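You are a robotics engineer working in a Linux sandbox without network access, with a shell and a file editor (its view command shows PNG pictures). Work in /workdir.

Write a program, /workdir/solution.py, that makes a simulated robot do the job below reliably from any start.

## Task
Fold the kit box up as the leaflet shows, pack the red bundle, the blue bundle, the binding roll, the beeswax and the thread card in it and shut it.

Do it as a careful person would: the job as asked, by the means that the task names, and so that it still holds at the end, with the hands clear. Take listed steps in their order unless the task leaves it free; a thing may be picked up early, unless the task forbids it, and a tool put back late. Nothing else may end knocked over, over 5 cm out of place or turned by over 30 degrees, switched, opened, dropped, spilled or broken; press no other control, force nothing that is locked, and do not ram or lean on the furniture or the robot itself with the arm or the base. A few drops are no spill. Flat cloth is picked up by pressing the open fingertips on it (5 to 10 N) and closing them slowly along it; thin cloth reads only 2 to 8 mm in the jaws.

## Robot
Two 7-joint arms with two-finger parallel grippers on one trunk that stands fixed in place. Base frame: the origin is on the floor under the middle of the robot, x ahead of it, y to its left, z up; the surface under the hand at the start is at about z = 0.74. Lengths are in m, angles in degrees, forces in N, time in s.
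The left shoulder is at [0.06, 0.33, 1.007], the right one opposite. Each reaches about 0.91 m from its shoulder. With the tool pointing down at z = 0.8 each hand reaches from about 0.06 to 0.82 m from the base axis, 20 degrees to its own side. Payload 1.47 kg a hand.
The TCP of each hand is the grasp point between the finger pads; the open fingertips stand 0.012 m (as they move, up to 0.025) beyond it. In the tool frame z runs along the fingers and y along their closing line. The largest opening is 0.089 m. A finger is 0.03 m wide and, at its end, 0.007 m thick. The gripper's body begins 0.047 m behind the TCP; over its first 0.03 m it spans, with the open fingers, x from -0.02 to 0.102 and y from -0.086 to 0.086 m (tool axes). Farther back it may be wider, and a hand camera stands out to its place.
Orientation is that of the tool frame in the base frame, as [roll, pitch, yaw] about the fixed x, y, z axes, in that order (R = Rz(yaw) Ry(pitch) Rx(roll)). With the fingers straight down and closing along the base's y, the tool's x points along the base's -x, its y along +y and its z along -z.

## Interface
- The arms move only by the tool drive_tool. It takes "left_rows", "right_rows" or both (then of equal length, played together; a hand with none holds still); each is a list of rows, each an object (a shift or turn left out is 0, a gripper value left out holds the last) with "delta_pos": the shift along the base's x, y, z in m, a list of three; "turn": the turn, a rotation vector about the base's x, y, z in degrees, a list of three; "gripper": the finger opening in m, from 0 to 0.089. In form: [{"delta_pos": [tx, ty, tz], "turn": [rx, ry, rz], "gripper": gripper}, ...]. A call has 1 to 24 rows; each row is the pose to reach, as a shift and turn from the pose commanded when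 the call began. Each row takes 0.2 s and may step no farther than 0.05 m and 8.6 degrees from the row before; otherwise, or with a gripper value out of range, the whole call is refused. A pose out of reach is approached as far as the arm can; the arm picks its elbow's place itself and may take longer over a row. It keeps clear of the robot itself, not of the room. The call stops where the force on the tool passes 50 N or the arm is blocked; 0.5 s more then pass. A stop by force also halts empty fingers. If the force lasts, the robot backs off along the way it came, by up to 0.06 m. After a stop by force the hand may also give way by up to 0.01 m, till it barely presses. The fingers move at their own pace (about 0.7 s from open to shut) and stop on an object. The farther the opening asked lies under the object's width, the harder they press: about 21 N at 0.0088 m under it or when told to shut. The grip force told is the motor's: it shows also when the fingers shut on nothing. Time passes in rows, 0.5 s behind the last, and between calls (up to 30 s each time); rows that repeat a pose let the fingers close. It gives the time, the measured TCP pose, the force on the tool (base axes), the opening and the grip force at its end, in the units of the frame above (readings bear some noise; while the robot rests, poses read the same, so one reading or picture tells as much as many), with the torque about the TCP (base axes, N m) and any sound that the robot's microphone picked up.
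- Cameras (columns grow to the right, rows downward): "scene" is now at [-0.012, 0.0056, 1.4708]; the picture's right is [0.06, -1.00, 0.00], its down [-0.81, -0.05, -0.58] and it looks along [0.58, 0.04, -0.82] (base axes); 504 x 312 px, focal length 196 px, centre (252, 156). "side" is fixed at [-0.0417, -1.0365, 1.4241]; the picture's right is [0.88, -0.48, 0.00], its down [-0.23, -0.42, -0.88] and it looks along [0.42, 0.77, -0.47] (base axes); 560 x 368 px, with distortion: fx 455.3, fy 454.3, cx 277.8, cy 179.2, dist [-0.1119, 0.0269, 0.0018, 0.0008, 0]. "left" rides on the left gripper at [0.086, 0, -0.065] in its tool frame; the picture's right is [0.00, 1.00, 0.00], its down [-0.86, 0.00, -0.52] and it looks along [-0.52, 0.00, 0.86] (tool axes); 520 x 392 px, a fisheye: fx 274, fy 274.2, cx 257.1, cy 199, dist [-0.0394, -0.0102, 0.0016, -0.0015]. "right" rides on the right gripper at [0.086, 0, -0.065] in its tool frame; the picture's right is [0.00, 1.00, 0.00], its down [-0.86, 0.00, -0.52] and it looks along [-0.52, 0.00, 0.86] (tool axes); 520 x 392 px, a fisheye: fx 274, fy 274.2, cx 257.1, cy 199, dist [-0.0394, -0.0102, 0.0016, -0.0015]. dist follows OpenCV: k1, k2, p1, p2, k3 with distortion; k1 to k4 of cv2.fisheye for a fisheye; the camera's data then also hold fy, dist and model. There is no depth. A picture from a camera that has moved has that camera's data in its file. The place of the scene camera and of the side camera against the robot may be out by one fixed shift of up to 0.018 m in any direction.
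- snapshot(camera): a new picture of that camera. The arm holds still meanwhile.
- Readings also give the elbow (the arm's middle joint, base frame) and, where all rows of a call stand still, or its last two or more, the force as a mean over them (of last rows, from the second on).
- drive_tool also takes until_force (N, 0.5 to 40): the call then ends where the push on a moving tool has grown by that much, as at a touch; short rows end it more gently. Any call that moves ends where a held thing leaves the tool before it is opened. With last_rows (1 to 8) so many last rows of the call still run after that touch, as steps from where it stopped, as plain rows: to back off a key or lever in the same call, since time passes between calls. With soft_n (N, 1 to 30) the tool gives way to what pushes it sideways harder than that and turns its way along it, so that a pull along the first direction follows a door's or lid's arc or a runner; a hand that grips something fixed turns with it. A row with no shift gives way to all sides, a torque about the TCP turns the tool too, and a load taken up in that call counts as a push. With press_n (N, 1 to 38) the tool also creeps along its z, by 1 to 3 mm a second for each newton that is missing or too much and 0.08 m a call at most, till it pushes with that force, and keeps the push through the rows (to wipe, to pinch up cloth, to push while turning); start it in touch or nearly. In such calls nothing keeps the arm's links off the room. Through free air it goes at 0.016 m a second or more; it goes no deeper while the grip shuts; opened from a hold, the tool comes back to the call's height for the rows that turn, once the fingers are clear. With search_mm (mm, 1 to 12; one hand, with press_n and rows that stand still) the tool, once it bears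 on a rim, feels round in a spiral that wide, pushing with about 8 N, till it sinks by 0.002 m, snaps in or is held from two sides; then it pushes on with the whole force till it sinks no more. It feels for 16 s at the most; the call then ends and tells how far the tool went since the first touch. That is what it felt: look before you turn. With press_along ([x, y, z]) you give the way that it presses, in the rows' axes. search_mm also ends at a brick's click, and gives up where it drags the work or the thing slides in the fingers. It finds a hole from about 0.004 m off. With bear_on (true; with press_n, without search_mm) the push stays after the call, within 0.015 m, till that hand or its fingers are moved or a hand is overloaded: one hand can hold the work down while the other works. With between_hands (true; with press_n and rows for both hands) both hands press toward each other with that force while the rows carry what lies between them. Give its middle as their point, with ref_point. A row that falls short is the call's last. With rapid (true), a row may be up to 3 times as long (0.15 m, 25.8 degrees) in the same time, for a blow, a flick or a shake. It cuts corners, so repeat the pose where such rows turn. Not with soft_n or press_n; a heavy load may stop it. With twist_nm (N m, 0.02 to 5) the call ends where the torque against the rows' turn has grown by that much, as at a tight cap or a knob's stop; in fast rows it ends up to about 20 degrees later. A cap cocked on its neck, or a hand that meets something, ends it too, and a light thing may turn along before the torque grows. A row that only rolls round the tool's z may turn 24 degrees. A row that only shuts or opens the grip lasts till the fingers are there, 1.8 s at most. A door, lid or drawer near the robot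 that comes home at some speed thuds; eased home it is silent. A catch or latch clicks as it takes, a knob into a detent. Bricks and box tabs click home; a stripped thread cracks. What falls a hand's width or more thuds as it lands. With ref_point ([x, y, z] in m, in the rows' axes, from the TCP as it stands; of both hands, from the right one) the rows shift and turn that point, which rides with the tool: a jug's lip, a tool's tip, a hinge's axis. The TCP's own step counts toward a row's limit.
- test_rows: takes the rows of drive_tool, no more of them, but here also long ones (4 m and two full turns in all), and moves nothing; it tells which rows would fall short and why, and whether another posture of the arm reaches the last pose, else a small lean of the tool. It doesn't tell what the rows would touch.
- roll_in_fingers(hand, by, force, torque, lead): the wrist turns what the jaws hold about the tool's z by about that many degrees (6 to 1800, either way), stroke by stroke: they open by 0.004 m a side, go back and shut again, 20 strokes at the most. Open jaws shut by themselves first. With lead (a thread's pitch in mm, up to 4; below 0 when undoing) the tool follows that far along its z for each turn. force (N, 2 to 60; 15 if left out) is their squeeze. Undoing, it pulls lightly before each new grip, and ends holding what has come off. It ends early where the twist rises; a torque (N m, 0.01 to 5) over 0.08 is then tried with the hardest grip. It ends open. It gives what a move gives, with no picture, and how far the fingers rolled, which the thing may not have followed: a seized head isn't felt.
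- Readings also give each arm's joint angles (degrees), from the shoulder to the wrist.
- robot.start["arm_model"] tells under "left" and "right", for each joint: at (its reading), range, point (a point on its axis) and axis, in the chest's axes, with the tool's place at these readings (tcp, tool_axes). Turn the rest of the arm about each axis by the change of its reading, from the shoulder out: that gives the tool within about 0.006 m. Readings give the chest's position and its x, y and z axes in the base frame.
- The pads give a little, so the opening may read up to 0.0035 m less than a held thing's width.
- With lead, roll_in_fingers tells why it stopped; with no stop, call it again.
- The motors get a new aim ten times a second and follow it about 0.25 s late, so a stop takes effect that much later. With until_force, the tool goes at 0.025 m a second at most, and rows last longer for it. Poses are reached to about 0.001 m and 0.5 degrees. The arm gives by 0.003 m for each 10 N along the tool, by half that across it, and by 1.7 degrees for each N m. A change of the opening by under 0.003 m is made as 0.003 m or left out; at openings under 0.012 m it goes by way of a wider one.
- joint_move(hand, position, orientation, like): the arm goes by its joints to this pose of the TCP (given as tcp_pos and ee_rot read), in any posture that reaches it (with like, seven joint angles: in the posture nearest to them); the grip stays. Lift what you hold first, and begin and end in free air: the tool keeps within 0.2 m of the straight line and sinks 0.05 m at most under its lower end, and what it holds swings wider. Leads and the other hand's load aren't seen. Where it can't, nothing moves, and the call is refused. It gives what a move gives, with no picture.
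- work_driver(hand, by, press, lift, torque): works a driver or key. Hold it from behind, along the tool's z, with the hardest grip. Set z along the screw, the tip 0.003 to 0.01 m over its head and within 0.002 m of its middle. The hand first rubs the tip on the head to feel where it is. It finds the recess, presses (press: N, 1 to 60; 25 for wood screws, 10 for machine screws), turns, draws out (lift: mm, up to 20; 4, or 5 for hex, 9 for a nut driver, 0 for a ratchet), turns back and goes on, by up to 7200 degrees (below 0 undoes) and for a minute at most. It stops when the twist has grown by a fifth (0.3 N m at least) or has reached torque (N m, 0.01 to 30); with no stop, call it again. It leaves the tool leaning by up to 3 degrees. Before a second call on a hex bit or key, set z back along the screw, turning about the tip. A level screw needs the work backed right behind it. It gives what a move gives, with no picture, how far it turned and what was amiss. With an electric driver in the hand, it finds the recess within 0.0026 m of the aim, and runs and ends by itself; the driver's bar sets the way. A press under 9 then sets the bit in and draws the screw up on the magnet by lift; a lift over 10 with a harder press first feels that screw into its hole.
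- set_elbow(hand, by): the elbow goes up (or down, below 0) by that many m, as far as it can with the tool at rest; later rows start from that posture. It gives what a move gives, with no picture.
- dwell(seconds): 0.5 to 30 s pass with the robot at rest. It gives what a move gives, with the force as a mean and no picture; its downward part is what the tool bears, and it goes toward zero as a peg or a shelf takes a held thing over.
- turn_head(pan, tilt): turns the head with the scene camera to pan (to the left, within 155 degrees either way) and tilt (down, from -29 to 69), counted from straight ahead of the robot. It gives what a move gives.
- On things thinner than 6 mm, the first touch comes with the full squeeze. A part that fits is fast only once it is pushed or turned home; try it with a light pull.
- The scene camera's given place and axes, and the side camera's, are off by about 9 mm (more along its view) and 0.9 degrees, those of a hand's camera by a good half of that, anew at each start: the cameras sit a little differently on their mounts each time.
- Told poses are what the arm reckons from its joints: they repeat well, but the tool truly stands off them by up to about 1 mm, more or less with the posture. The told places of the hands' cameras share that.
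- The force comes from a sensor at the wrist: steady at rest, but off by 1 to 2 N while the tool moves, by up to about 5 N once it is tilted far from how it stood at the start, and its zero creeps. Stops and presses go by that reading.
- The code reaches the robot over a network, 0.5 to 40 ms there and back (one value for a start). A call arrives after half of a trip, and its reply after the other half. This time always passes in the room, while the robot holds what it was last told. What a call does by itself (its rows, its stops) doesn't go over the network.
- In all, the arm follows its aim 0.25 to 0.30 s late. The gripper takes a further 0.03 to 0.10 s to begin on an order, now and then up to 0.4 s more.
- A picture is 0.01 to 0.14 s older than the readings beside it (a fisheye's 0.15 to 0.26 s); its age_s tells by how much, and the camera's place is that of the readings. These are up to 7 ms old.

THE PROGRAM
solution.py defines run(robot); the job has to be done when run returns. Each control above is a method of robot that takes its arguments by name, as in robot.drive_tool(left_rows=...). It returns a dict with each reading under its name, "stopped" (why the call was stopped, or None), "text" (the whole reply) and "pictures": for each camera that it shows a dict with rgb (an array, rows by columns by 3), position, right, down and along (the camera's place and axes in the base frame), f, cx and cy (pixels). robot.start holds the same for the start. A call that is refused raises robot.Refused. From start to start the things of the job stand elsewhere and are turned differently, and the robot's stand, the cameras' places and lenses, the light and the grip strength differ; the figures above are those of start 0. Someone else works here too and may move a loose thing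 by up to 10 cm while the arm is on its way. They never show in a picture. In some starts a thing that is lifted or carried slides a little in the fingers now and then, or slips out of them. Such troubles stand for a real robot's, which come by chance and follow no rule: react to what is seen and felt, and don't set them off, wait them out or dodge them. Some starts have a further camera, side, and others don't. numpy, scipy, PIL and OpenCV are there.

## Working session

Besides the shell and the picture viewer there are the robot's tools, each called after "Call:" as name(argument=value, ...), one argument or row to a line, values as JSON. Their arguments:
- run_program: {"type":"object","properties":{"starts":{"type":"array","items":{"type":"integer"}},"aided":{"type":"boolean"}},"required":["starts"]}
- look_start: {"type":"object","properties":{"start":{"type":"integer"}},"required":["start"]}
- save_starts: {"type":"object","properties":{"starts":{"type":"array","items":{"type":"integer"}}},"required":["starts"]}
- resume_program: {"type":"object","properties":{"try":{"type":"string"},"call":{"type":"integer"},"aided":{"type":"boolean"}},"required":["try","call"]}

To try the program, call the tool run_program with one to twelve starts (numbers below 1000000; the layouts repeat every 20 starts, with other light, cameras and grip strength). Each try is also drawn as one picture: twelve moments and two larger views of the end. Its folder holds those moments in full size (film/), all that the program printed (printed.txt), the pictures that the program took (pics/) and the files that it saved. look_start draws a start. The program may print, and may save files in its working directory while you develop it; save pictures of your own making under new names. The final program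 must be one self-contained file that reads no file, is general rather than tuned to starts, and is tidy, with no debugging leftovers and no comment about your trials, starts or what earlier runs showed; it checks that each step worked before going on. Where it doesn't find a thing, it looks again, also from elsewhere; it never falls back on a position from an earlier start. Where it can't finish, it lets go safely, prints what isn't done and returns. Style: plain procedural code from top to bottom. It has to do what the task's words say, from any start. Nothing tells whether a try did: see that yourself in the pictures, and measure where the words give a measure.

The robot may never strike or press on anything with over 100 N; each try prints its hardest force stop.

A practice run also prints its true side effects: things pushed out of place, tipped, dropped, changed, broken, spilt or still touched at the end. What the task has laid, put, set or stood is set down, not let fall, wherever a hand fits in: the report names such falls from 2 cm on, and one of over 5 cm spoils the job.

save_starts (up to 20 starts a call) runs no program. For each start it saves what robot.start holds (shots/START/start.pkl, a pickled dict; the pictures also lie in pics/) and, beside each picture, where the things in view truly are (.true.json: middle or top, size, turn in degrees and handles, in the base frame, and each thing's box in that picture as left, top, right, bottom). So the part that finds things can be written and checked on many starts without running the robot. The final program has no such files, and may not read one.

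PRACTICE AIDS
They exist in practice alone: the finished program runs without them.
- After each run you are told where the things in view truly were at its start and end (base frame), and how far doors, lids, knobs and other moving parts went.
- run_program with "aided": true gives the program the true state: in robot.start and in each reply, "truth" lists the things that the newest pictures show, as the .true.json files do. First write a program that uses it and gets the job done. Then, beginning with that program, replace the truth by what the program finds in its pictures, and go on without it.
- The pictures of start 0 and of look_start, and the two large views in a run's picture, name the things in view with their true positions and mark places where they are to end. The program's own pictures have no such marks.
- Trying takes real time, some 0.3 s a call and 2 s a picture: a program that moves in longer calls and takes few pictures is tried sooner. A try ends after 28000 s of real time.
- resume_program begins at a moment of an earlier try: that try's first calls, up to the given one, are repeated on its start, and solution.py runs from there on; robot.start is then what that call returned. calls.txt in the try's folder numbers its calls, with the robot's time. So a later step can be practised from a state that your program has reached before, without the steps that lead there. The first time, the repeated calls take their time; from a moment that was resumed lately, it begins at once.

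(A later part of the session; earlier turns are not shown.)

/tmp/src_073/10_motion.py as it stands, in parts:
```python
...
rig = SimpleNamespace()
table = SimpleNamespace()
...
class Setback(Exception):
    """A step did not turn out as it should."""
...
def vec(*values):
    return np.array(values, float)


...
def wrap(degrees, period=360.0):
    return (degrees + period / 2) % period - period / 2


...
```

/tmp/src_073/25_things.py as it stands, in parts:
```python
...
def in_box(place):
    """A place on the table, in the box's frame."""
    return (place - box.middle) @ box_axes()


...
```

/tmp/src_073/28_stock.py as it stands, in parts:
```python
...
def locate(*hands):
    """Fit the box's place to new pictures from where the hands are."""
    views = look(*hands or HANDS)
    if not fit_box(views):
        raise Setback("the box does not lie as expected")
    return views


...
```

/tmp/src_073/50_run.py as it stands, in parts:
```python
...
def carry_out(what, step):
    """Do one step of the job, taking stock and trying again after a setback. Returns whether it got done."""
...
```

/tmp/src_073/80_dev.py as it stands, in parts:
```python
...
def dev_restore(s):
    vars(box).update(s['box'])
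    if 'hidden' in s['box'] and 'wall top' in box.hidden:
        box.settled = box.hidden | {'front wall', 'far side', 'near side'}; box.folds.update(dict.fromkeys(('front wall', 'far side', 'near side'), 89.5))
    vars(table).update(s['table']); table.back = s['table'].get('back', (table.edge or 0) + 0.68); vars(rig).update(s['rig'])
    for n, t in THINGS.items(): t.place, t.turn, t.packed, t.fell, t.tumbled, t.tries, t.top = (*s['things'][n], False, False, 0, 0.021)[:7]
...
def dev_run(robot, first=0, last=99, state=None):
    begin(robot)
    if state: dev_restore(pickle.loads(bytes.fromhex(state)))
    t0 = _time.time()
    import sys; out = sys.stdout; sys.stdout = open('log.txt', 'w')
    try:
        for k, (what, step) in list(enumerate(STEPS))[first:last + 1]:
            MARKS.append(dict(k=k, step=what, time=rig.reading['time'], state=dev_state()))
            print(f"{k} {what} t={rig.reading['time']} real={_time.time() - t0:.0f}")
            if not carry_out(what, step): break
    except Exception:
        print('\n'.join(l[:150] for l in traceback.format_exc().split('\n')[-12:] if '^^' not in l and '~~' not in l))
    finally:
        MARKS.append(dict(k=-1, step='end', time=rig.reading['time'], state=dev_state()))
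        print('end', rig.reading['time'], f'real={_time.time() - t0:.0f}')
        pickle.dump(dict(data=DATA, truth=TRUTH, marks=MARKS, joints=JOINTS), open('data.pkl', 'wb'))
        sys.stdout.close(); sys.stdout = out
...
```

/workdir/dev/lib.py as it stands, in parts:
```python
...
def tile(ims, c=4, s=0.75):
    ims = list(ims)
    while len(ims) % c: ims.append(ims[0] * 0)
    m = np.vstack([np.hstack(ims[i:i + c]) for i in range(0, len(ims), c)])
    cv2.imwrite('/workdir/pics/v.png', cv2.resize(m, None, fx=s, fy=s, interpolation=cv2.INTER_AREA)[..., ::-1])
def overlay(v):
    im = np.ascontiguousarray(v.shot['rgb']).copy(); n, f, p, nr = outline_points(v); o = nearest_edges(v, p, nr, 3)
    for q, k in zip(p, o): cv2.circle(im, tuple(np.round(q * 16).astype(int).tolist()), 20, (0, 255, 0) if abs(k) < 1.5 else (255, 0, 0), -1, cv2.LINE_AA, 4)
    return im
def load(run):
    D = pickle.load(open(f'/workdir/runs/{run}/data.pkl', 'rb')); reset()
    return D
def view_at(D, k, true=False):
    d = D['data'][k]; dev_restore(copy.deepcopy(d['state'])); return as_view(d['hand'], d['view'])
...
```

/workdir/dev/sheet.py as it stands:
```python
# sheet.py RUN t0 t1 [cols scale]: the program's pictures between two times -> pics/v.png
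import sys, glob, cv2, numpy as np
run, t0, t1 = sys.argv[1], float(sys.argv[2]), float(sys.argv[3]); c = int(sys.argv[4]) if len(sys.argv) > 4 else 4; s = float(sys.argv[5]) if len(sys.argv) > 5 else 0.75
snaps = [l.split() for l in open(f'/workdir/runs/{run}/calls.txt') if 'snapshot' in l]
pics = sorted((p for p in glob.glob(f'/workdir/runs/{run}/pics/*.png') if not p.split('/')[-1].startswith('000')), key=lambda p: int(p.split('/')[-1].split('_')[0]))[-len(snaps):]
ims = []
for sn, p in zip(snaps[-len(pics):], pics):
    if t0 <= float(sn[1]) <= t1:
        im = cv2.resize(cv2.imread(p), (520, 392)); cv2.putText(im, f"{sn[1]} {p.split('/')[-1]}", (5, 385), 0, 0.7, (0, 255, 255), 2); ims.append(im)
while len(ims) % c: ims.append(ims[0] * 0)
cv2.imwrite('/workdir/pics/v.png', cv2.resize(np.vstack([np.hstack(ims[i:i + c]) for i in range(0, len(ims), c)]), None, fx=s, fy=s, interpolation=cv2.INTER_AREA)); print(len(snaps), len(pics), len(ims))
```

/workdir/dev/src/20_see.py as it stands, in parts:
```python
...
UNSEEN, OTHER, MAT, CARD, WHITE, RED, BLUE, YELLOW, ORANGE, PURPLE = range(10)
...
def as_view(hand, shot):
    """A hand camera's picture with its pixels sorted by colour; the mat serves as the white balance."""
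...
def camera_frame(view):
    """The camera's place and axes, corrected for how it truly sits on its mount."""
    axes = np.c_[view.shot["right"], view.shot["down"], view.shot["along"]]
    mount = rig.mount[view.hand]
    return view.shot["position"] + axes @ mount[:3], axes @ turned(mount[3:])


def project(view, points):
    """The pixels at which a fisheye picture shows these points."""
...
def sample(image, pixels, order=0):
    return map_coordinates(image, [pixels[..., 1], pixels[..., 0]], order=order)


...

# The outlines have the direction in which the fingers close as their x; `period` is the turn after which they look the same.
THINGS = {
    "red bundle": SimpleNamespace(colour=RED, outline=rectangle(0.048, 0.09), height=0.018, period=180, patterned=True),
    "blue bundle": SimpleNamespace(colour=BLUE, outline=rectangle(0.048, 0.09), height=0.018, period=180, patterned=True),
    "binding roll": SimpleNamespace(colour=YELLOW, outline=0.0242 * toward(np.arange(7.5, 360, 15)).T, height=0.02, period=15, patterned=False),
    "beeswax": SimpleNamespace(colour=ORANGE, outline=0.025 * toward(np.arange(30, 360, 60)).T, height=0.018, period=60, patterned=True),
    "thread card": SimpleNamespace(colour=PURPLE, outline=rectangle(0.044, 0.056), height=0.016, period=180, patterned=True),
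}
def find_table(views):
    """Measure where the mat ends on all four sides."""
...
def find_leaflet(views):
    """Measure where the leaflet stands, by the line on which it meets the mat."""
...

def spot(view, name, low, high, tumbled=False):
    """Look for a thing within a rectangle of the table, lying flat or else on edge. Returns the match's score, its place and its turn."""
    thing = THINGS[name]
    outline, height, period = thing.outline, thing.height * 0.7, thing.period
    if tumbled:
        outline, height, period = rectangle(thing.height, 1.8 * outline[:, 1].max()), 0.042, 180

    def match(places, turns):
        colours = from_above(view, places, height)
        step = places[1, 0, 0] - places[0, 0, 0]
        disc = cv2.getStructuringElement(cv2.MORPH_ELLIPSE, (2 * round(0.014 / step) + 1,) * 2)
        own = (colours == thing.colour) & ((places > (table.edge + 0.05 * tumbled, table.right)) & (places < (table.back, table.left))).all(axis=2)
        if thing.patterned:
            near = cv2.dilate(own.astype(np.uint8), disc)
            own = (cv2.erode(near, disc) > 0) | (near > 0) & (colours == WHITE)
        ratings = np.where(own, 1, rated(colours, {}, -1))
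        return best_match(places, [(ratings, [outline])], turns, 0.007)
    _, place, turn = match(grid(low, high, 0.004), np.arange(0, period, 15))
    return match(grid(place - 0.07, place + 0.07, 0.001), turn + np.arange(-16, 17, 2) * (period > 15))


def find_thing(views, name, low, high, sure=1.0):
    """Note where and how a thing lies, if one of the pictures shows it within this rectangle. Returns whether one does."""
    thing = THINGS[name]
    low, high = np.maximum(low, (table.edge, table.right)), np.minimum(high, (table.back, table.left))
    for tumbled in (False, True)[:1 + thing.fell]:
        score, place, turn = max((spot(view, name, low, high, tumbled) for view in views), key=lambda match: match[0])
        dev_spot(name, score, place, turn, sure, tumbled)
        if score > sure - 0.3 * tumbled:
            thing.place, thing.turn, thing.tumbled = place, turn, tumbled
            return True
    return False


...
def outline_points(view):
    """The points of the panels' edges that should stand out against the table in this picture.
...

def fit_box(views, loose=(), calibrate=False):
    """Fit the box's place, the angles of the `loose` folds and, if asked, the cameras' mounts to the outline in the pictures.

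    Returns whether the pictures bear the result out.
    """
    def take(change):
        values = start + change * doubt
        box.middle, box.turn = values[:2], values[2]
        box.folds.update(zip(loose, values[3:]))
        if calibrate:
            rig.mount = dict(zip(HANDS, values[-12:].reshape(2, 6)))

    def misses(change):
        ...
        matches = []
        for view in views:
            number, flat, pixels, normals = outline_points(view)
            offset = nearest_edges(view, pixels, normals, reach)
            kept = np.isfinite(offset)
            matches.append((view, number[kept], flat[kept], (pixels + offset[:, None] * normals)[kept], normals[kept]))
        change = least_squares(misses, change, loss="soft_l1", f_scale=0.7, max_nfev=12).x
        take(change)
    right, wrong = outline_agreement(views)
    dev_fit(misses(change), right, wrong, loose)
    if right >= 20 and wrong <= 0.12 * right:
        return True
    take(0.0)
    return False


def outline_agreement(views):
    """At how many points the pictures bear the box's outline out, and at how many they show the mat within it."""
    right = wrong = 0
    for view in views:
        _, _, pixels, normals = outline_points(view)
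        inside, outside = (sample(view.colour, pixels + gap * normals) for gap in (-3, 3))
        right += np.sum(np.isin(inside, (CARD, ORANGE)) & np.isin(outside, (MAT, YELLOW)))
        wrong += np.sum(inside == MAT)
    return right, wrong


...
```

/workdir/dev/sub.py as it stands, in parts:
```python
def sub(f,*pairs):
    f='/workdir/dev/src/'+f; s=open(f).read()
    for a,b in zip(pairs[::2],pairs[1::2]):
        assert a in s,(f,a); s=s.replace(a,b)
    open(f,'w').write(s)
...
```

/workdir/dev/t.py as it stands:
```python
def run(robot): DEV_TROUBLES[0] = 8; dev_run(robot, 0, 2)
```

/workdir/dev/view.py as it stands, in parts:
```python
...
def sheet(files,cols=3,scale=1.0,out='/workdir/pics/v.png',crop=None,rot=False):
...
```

```bash
cd /workdir && python3 - <<'E'
import glob,re
for d in sorted(glob.glob('runs/0[5-7]*')):
    try: L=open(d+'/log.txt').read().split('\n')
    except Exception: continue
    step=''; seq=[]
    for l in L:
        if re.match(r'\d+ ',l): step=' '.join(l.split()[1:4])
        m=re.match(r'\s+(preload|lifted) t=[\d.]+ \w \[(.*?)\] F \[(.*?)\]',l)
        if m and step=='the near side':
            p=[float(x) for x in m[2].split()]; f=[float(x) for x in m[3].split()]
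            if m[1]=='preload': seq.append(f'{-p[0]-135:.1f},{p[2]:.1f}|{-f[0]:.0f},{f[2]:.0f}')
            else: print('ok  ' if f[0]<-6 else 'SLIP', d[5:].replace('_start',':'), '  '.join(seq), f'=> {-p[0]-135:.0f},{p[2]:.0f}|{-f[0]:.0f},{f[2]:.1f}'); seq=[]
E
```

```text
ok   053:80 10.9,0.1|6,10  9.0,0.0|12,13  6.1,0.2|12,4  4.1,0.0|15,5 => 1,19|15,0.4
ok   053:81 10.7,-1.2|5,10  9.3,-1.2|14,13  6.5,-1.1|13,4  5.8,-0.9|16,6 => 1,18|15,0.3
ok   053:83 11.0,-0.2|6,11  9.4,0.0|12,13  7.7,0.1|13,4  5.4,0.0|14,5  3.5,0.0|14,3  3.2,0.1|16,4 => 2,20|15,0.7
ok   053:84 12.2,-0.6|6,11  8.8,-0.6|11,12  6.7,-0.6|12,3  5.0,-0.7|14,4  3.0,-0.4|14,3  2.7,-0.4|16,4 => 3,18|15,0.4
ok   053:86 11.7,-0.2|6,11  7.9,-0.2|10,12  5.3,0.0|12,4  4.1,-0.1|15,5 => 2,19|16,0.7
ok   053:87 11.0,-0.4|5,11  8.4,-0.2|12,12  5.8,-0.1|12,4  4.5,-0.3|14,5  2.0,-0.0|12,2  1.3,-0.1|15,3 => 3,19|14,0.6
ok   053:90 11.2,-0.9|6,9  9.3,-0.6|12,12  7.3,-0.7|12,4  6.3,-0.8|15,5 => 2,18|15,0.0
ok   053:91 10.4,0.1|5,9  9.7,0.1|12,12  7.7,0.2|13,4  5.4,0.3|14,4  4.8,0.3|15,3 => 2,19|15,0.2
ok   053:93 9.3,0.1|5,9  8.4,-0.1|12,12  7.0,0.0|12,4  5.1,0.1|14,4  2.8,0.0|14,3  1.9,0.2|16,4 => 4,19|16,0.9
ok   053:94 10.3,0.7|6,10  9.4,0.8|13,13  7.5,0.9|13,5  5.0,0.8|14,3  3.2,1.2|15,3 => 2,19|15,0.2
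ok   053:95 10.9,-0.6|6,10  7.5,-0.5|11,12  5.0,-0.7|13,4  2.7,-0.4|14,4  2.2,-0.4|16,4 => 2,19|15,0.2
ok   053:96 12.3,-0.7|6,11  9.1,-0.5|11,12  6.1,-0.4|11,3  4.7,-0.7|15,4 => 1,18|14,0.0
SLIP 066:200 8.9,-0.1|4,6  8.2,-0.2|13,10  4.9,-0.2|12,3  2.7,-0.2|14,4  2.4,-0.2|16,5 => -12,23|-0,-0.0
ok   066:200 9.1,-0.2|5,7  8.2,-0.2|13,11  5.7,-0.2|13,3  5.1,-0.1|16,5 => 0,19|16,0.3
ok   066:201 9.2,-0.3|4,7  7.8,-0.1|13,10  4.7,-0.0|12,3  2.5,0.1|14,4  0.7,0.1|16,5 => 4,20|15,1.0
ok   066:202 8.8,0.2|4,6  7.5,0.5|12,10  4.8,0.5|12,3  3.0,0.5|15,4 => 3,20|16,0.6
ok   066:205 8.5,-0.4|4,5  7.3,0.0|12,10  4.9,-0.1|13,3  3.8,0.2|16,5 => 2,19|16,0.4
ok   066:208 8.3,0.1|4,6  7.2,0.3|12,10  5.0,0.3|13,3  2.2,0.4|15,4 => 3,20|15,0.8
ok   066:209 10.2,-0.1|5,7  8.9,0.1|12,10  6.0,-0.0|12,3  3.8,0.1|14,3  3.0,0.1|16,4 => 2,20|14,0.5
ok   066:212 9.4,1.1|4,6  8.5,1.2|13,10  6.1,1.3|12,3  3.7,1.3|14,3  3.3,1.3|16,5 => 2,20|14,-0.0
ok   066:214 9.3,-0.4|4,6  8.3,-0.2|12,10  6.5,-0.2|12,3  3.8,-0.2|14,4  3.5,-0.2|16,4 => 2,19|14,0.1
ok   066:216 11.5,-0.3|6,9  10.1,-0.3|13,11  6.4,0.1|12,2  4.1,-0.0|14,2  1.9,0.2|15,3 => 3,19|16,1.1
ok   066:217 9.5,-0.2|5,7  8.0,-0.2|13,11  5.6,-0.2|13,3  4.7,-0.1|16,4 => 2,20|16,1.2
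ok   066:218 10.2,-0.5|5,7  8.8,-0.6|14,10  5.7,-0.7|13,3  3.1,-0.5|14,4  2.8,-0.5|17,5 => 3,19|16,1.5
ok   066:219 8.6,-0.3|4,7  7.5,-0.3|13,10  5.2,-0.1|12,4  2.7,0.1|14,3  1.9,-0.2|16,4 => 2,20|16,1.7
SLIP 070:303 10.9,-0.8|5,7  8.9,-1.0|13,9  7.1,-0.9|13,3  4.9,-1.0|15,4 => -10,22|0,-0.0
ok   070:303 10.4,-1.1|4,6  9.3,-0.9|13,11  6.9,-0.9|12,2  3.9,-0.7|14,2  3.5,-0.7|15,3 => 2,19|15,1.2
ok   070:304 9.9,-0.1|5,8  8.9,-0.1|12,11  6.1,0.2|12,3  3.9,0.0|13,3  1.8,0.3|14,3  1.5,0.4|16,4 => 3,20|15,1.3
ok   070:305 8.8,0.2|4,6  7.3,0.3|12,10  5.2,0.2|12,3  3.1,0.5|13,3  2.8,0.7|16,5 => 3,20|15,0.5
ok   070:306 9.0,0.7|4,6  6.7,0.7|11,9  4.6,0.8|13,4  2.1,0.7|14,2  0.8,0.7|15,4 => 3,21|15,0.8
ok   070:307 9.4,-0.5|4,7  8.4,-0.3|13,10  5.9,-0.3|13,3  3.5,-0.2|14,4  3.2,-0.2|16,3 => 1,19|14,0.0
ok   070:310 9.2,-0.1|5,7  8.2,0.0|14,11  4.2,-0.2|13,2  2.2,-0.2|14,4  1.9,-0.2|16,5 => 3,20|15,1.0
SLIP 070:311 9.3,0.3|4,6  8.5,0.0|13,10  6.1,0.0|13,3  4.1,0.1|14,4  3.8,0.1|16,4 => -22,23|0,0.2
ok   070:311 9.4,-0.1|4,7  8.8,-0.2|13,11  5.6,0.0|12,3  3.7,0.0|14,4  1.6,0.1|14,2  1.4,0.1|15,3 => 3,18|16,0.5
ok   070:312 9.5,-0.5|4,6  7.7,-0.4|12,10  5.3,-0.3|12,2  3.8,-0.3|14,3  3.1,-0.4|16,4 => 2,18|15,0.2
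ok   070:313 8.1,1.1|4,6  3.8,1.2|10,9  2.1,1.4|13,5  -1.0,1.3|13,2  -1.7,1.4|16,3 => 4,20|16,-0.3
ok   070:315 8.3,-0.3|4,6  7.3,-0.1|12,10  5.4,-0.1|13,3  3.0,-0.0|14,4 => 3,19|15,0.6
ok   070:316 11.0,-0.8|5,8  9.5,-0.5|13,11  5.6,-0.6|12,1  3.5,-0.7|14,2  3.2,-0.7|16,3 => 3,19|15,0.5
ok   070:317 8.5,-0.1|4,6  7.2,-0.1|12,10  4.6,-0.0|13,4  2.9,0.2|15,4 => 2,19|15,-0.0
SLIP 074:1004 8.9,0.2|4,6  7.7,0.1|12,10  5.3,0.4|12,3  4.0,0.2|15,4 => -16,23|-0,0.2
ok   074:1004 8.6,0.4|4,6  7.5,0.4|13,10  5.3,0.3|13,3  3.1,0.4|14,4  2.7,0.4|17,5 => 2,20|16,0.6
SLIP 074:1008 7.1,1.1|3,6  4.6,1.3|11,10  2.6,1.1|13,4  1.6,1.2|16,5 => -23,24|0,-0.1
ok   074:1008 7.4,1.0|4,6  6.1,1.2|12,10  4.1,1.3|12,4  2.1,1.3|14,5  0.1,1.2|14,3  -0.2,1.2|16,5 => 3,22|16,1.4
```

```bash
cd /workdir && python3 - <<'E'
exec(open('dev/lib.py').read())
D=load('074_start1008')
ims=[]
for a,b in ((42,43),(16,17)):
    vs=[view_at(D,k) for k in (a,b)]
    r=fit_box(vs); print(r,[outline_agreement([v]) for v in vs], rig.mount)
    for v in vs:
        im=overlay(v)
        _, _, pixels, normals = outline_points(v)
        for q,c in zip(pixels,sample(v.colour,pixels-3*normals)):
            if c==MAT: cv2.circle(im,tuple(np.round(q).astype(int).tolist()),3,(255,0,255),1)
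        ims.append(im)
tile(ims,2,1.4)
E
python3 - <<'E'
exec(open('/workdir/dev/lib.py').read())
import json,collections
_bm=best_match; SC=[]
def best_match(*a):
    r=_bm(*a); SC.append(r[0]); return r
by=collections.defaultdict(list)
for d in sorted(glob.glob('/workdir/runs/0[4-7]*')):
    n=d.split('/')[-1]
    try:
        D=load(n)
        if len(D['marks'])<2 or D['marks'][0]['k']!=0 or len(D['data'])<10: continue
        dev_restore(copy.deepcopy(D['marks'][1]['state'])); old=table.leaflet.place
    except Exception: continue
    vs=[as_view(x['hand'],x['view']) for x in D['data'][:4]]
    find_table(vs); table.leaflet=None; find_leaflet(vs)
    by[int(n.split('start')[1])%20].append(f"{np.round(table.leaflet.place*1000).astype(int)}{table.leaflet.turn:+.0f}/{SC[-1]:.2f}"+('*' if abs(old-table.leaflet.place).max()>0.008 else ''))
for k in sorted(by): print(k,*by[k])
E
```

```text
False [(np.int64(103), np.int64(0)), (np.int64(54), np.int64(4))] {'left': array([-0.002 , -0.0055,  0.0044, -0.4155,  0.0318, -0.5206]), 'right': array([ 0.0009,  0.0043,  0.0002,  0.2528,  0.8381, -0.627 ])}
True [(np.int64(79), np.int64(16)), (np.int64(149), np.int64(0))] {'left': array([-0.002 , -0.0055,  0.0044, -0.4155,  0.0318, -0.5206]), 'right': array([ 0.0009,  0.0043,  0.0002,  0.2528,  0.8381, -0.627 ])}
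0 [770  30]+0/0.76 [770  30]+0/0.76 [768  34]+0/0.79 [773  34]+0/0.77 [773  34]+0/0.81
1 [869 107]+10/0.82 [869 102]+10/0.82 [869 107]+10/0.81 [868 107]+10/0.81 [869 107]+10/0.81* [869 102]+10/0.87
2 [915  45]-12/0.89 [915  45]-12/0.90 [915  45]-12/0.88 [915  54]-12/0.89 [915  47]-14/0.89
3 [773  50]+0/0.82 [772  47]-2/0.84
4 [708 245]+8/0.83 [707 237]+6/0.77 [703 245]+8/0.82*
5 [875 167]+12/0.95 [881 159]+10/1.00 [881 159]+10/0.96
6 [807 237]+4/0.93 [807 237]+4/0.91
7 [770 -75]-2/0.75 [770 -81]-2/0.79
8 [843  67]+0/0.66 [838  62]+0/0.61* [843  62]+0/0.65*
9 [772 146]+4/0.86 [772 147]+4/0.86 [772 146]+4/0.89
10 [865  40]+6/0.88 [865  43]+8/0.86
11 [779 183]+2/0.87 [779 188]+2/0.87
12 [875  67]+0/0.78 [875  98]+0/0.76* [870  86]+2/0.77*
13 [922 150]+6/0.97 [918 150]+6/0.96
14 [815 -47]+2/0.86 [815 -53]+2/0.86 [815 -47]+2/0.85
15 [875  87]+4/0.84 [875  77]+4/0.83
16 [679 -81]-2/0.87 [679 -81]-2/0.87 [682 -81]-2/0.85 [677 -80]-2/0.88 [679 -80]-2/0.85 [676 -85]-2/0.88 [677 -80]-2/0.86
17 [890 147]-8/0.86 [885 142]-8/0.93
18 [796 151]-10/0.86
19 [877 173]+20/0.88
```

View /workdir/pics/v.png

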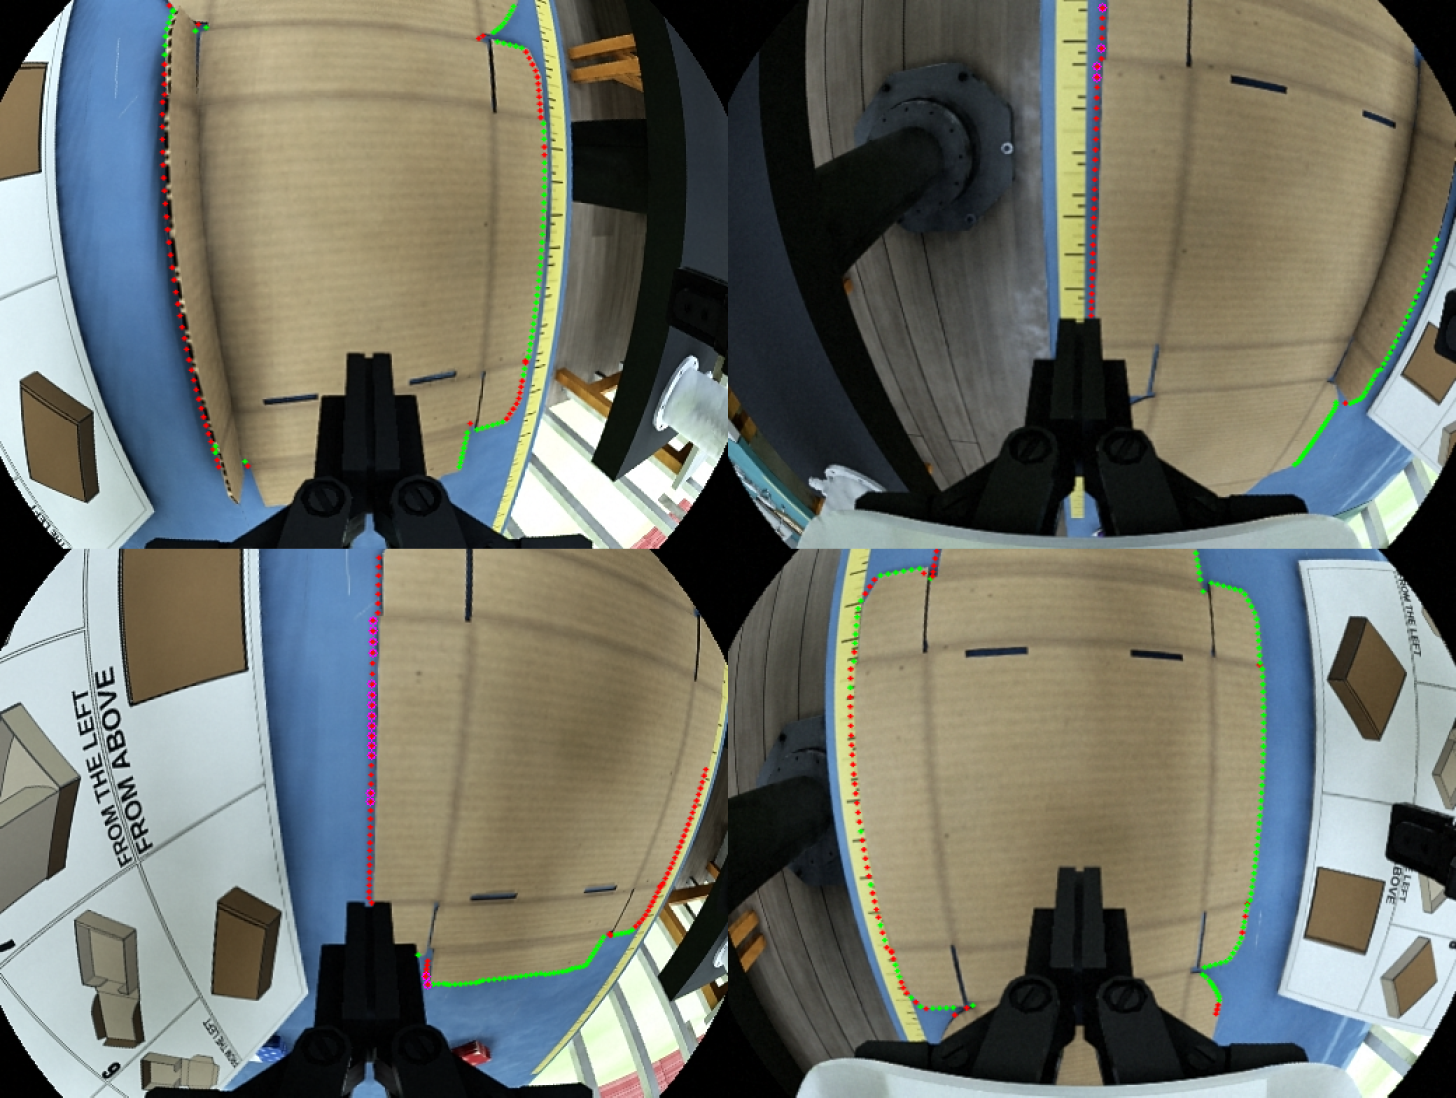

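```bash
cd /workdir && python3 - <<'E'
exec(open('dev/sub.py').read())
sub('20_see.py',
'''def fit_box(views, loose=(), calibrate=False):''','''def fit_box(views, loose=(), calibrate=False, leeway=3):''',
'''    Returns whether the pictures bear the result out.
''','''    Returns whether the pictures bear the result out to within `leeway` pixels.
''',
'''    right, wrong = outline_agreement(views)
    dev_fit''','''    right, wrong = outline_agreement(views, leeway)
    dev_fit''',
'''def outline_agreement(views):''','''def outline_agreement(views, leeway=3):''',
'''for gap in (-3, 3))
        right''','''for gap in (-leeway, leeway))
        right''')
sub('28_stock.py','''    if not fit_box(views):
        raise Setback("the box does not lie as expected")''','''    if not fit_box(views, leeway=5):
        raise Setback("the box does not lie as expected")''')
E
python3 - <<'E'
import json,glob,collections
by={}
for f in glob.glob('/workdir/shots/*/pics/*.true.json')+glob.glob('/workdir/shots/*/*.true.json'):
    T=json.load(open(f)); T=T if isinstance(T,list) else T.get('things',[])
    for t in T:
        if t['name']=='kit box leaflet': by[int(f.split('/')[3])%20]=(t['centre'][:2],t['yaw']+90)
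print(sorted(by.items()))
E
cat > /tmp/card.py <<'E'
exec(open('/workdir/dev/lib.py').read())
import inspect as I, multiprocessing as mp
src=open('/workdir/dev/src/20_see.py').read(); a=src.index('def spot('); b=src.index('def find_thing(')
exec(src[a:b].replace('def spot(','def spot2(').replace('(colours == WHITE)','np.isin(colours, (WHITE, OTHER))'))
def one(n):
    out=[]
    try: D=load(n)
    except Exception: return out
    for k,d in enumerate(D['data']):
        for t in d['truth'] or []:
            if t['name'] in ('thread card','beeswax','blue bundle','red bundle') and (t['name']=='thread card' or k%5==0):
                try: v=view_at(D,k)
                except Exception: continue
                if table.edge is None: continue
                c=vec(*t['centre']); 
                if np.linalg.norm(v.shot['position']-c)>0.33 or t.get('tilt') or c[2]>0.754: continue
                px=project(v,c+vec((0.035,0.035,0),(-0.035,0.035,0),(0.035,-0.035,0),(-0.035,-0.035,0)))
                if (sample(v.colour,px)==UNSEEN).sum()>1 or px.min()<0: continue
                inside=abs(in_box(c[:2])).max()<0.09
                row=[t['name'],inside,n,k]
                for f in (spot,spot2):
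                    s,p,tu=f(v,t['name'],c[:2]-0.08,c[:2]+0.08)
                    row+=[s,np.linalg.norm(p-c[:2])*1000,abs(wrap(tu-t['yaw']+90,THINGS[t['name']].period))]
                out.append(row)
    return out
with mp.Pool(4) as P: R=sum(P.map(one,[d.split('/')[-1] for d in sorted(glob.glob('/workdir/runs/066*')+glob.glob('/workdir/runs/070*'))]),[])
pickle.dump(R,open('/tmp/card.pkl','wb'))
for name in ('thread card','beeswax','blue bundle','red bundle'):
    for inside in (False,True):
        A=np.array([r[4:] for r in R if r[0]==name and r[1]==inside])
        if len(A): print(name,inside,len(A),*[f"| score p5 {np.percentile(A[:,i],5):.2f} p50 {np.median(A[:,i]):.2f} err p50 {np.median(A[:,i+1]):.1f} p95 {np.percentile(A[:,i+1],95):.1f} turn>15: {np.mean((A[:,i+2]>15)[A[:,i]>1]):.2f}" for i in (0,3)])
E
nproc; timeout 560 python3 /tmp/card.py
```

```text
[(4, ([0.705, 0.242], 7.0)), (16, ([0.679, -0.078], -1.0))]
2
thread card False 239 | score p5 1.62 p50 1.76 err p50 2.0 p95 5.0 turn>15: 1.00 | score p5 1.59 p50 1.85 err p50 2.2 p95 5.1 turn>15: 1.00
thread card True 102 | score p5 0.46 p50 1.44 err p50 4.1 p95 110.9 turn>15: 0.84 | score p5 0.46 p50 1.51 err p50 2.2 p95 110.9 turn>15: 0.96
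beeswax False 63 | score p5 1.59 p50 1.78 err p50 2.8 p95 7.0 turn>15: 0.00 | score p5 1.37 p50 1.56 err p50 4.1 p95 7.2 turn>15: 0.02
beeswax True 26 | score p5 0.77 p50 1.71 err p50 5.4 p95 37.4 turn>15: 0.00 | score p5 0.77 p50 1.69 err p50 5.2 p95 37.4 turn>15: 0.00
blue bundle False 22 | score p5 1.07 p50 1.65 err p50 3.0 p95 8.0 turn>15: 0.00 | score p5 0.97 p50 1.62 err p50 3.0 p95 7.6 turn>15: 0.00
blue bundle True 44 | score p5 0.42 p50 1.42 err p50 4.1 p95 73.0 turn>15: 0.00 | score p5 0.42 p50 1.17 err p50 4.5 p95 73.0 turn>15: 0.00
red bundle False 26 | score p5 1.05 p50 1.43 err p50 2.8 p95 9.5 turn>15: 0.00 | score p5 0.95 p50 1.11 err p50 5.9 p95 26.9 turn>15: 0.05
red bundle True 36 | score p5 0.87 p50 1.22 err p50 3.4 p95 39.8 turn>15: 0.00 | score p5 0.99 p50 1.15 err p50 4.1 p95 47.5 turn>15: 0.06
```

```bash
cd /workdir && python3 - <<'E'
exec(open('dev/sub.py').read())
sub('20_see.py',
'''# The outlines have the direction in which the fingers close as their x; `period` is the turn after which they look the same.
''','''# The outlines have the direction in which the fingers close as their x; `period` is the turn after which they look the same,
# and `trim` are the colours of their labels and rims.
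''',
'height=0.016, period=180, patterned=True','height=0.016, period=180, trim=[WHITE, OTHER]',
'patterned=True','trim=[WHITE]','patterned=False','trim=[]',
'if thing.patterned:','if thing.trim:',
'(near > 0) & (colours == WHITE)','(near > 0) & np.isin(colours, thing.trim)')
sub('80_dev.py',
'''            if not carry_out(what, step): break
''','''            if not carry_out(what, step): break
            if k == 0: print('   leaflet', table.leaflet, round(table.edge, 3))
''')
E
echo 'def run(robot): DEV_TROUBLES[0] = 8; dev_run(robot)' > dev/t.py; dev/build.sh; cp -r dev/src /tmp/src_075; grep -n "trim" dev/src/20_see.py | cut -c1-150
```

```text
115:# and `trim` are the colours of their labels and rims.
117:    "red bundle": SimpleNamespace(colour=RED, outline=rectangle(0.048, 0.09), height=0.018, period=180, trim=[WHITE]),
118:    "blue bundle": SimpleNamespace(colour=BLUE, outline=rectangle(0.048, 0.09), height=0.018, period=180, trim=[WHITE]),
119:    "binding roll": SimpleNamespace(colour=YELLOW, outline=0.0242 * toward(np.arange(7.5, 360, 15)).T, height=0.02, period=15, trim=[]),
120:    "beeswax": SimpleNamespace(colour=ORANGE, outline=0.025 * toward(np.arange(30, 360, 60)).T, height=0.018, period=60, trim=[WHITE]),
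121:    "thread card": SimpleNamespace(colour=PURPLE, outline=rectangle(0.044, 0.056), height=0.016, period=180, trim=[WHITE, OTHER]),
160:        if thing.trim:
162:            own = (cv2.erode(near, disc) > 0) | (near > 0) & np.isin(colours, thing.trim)
```

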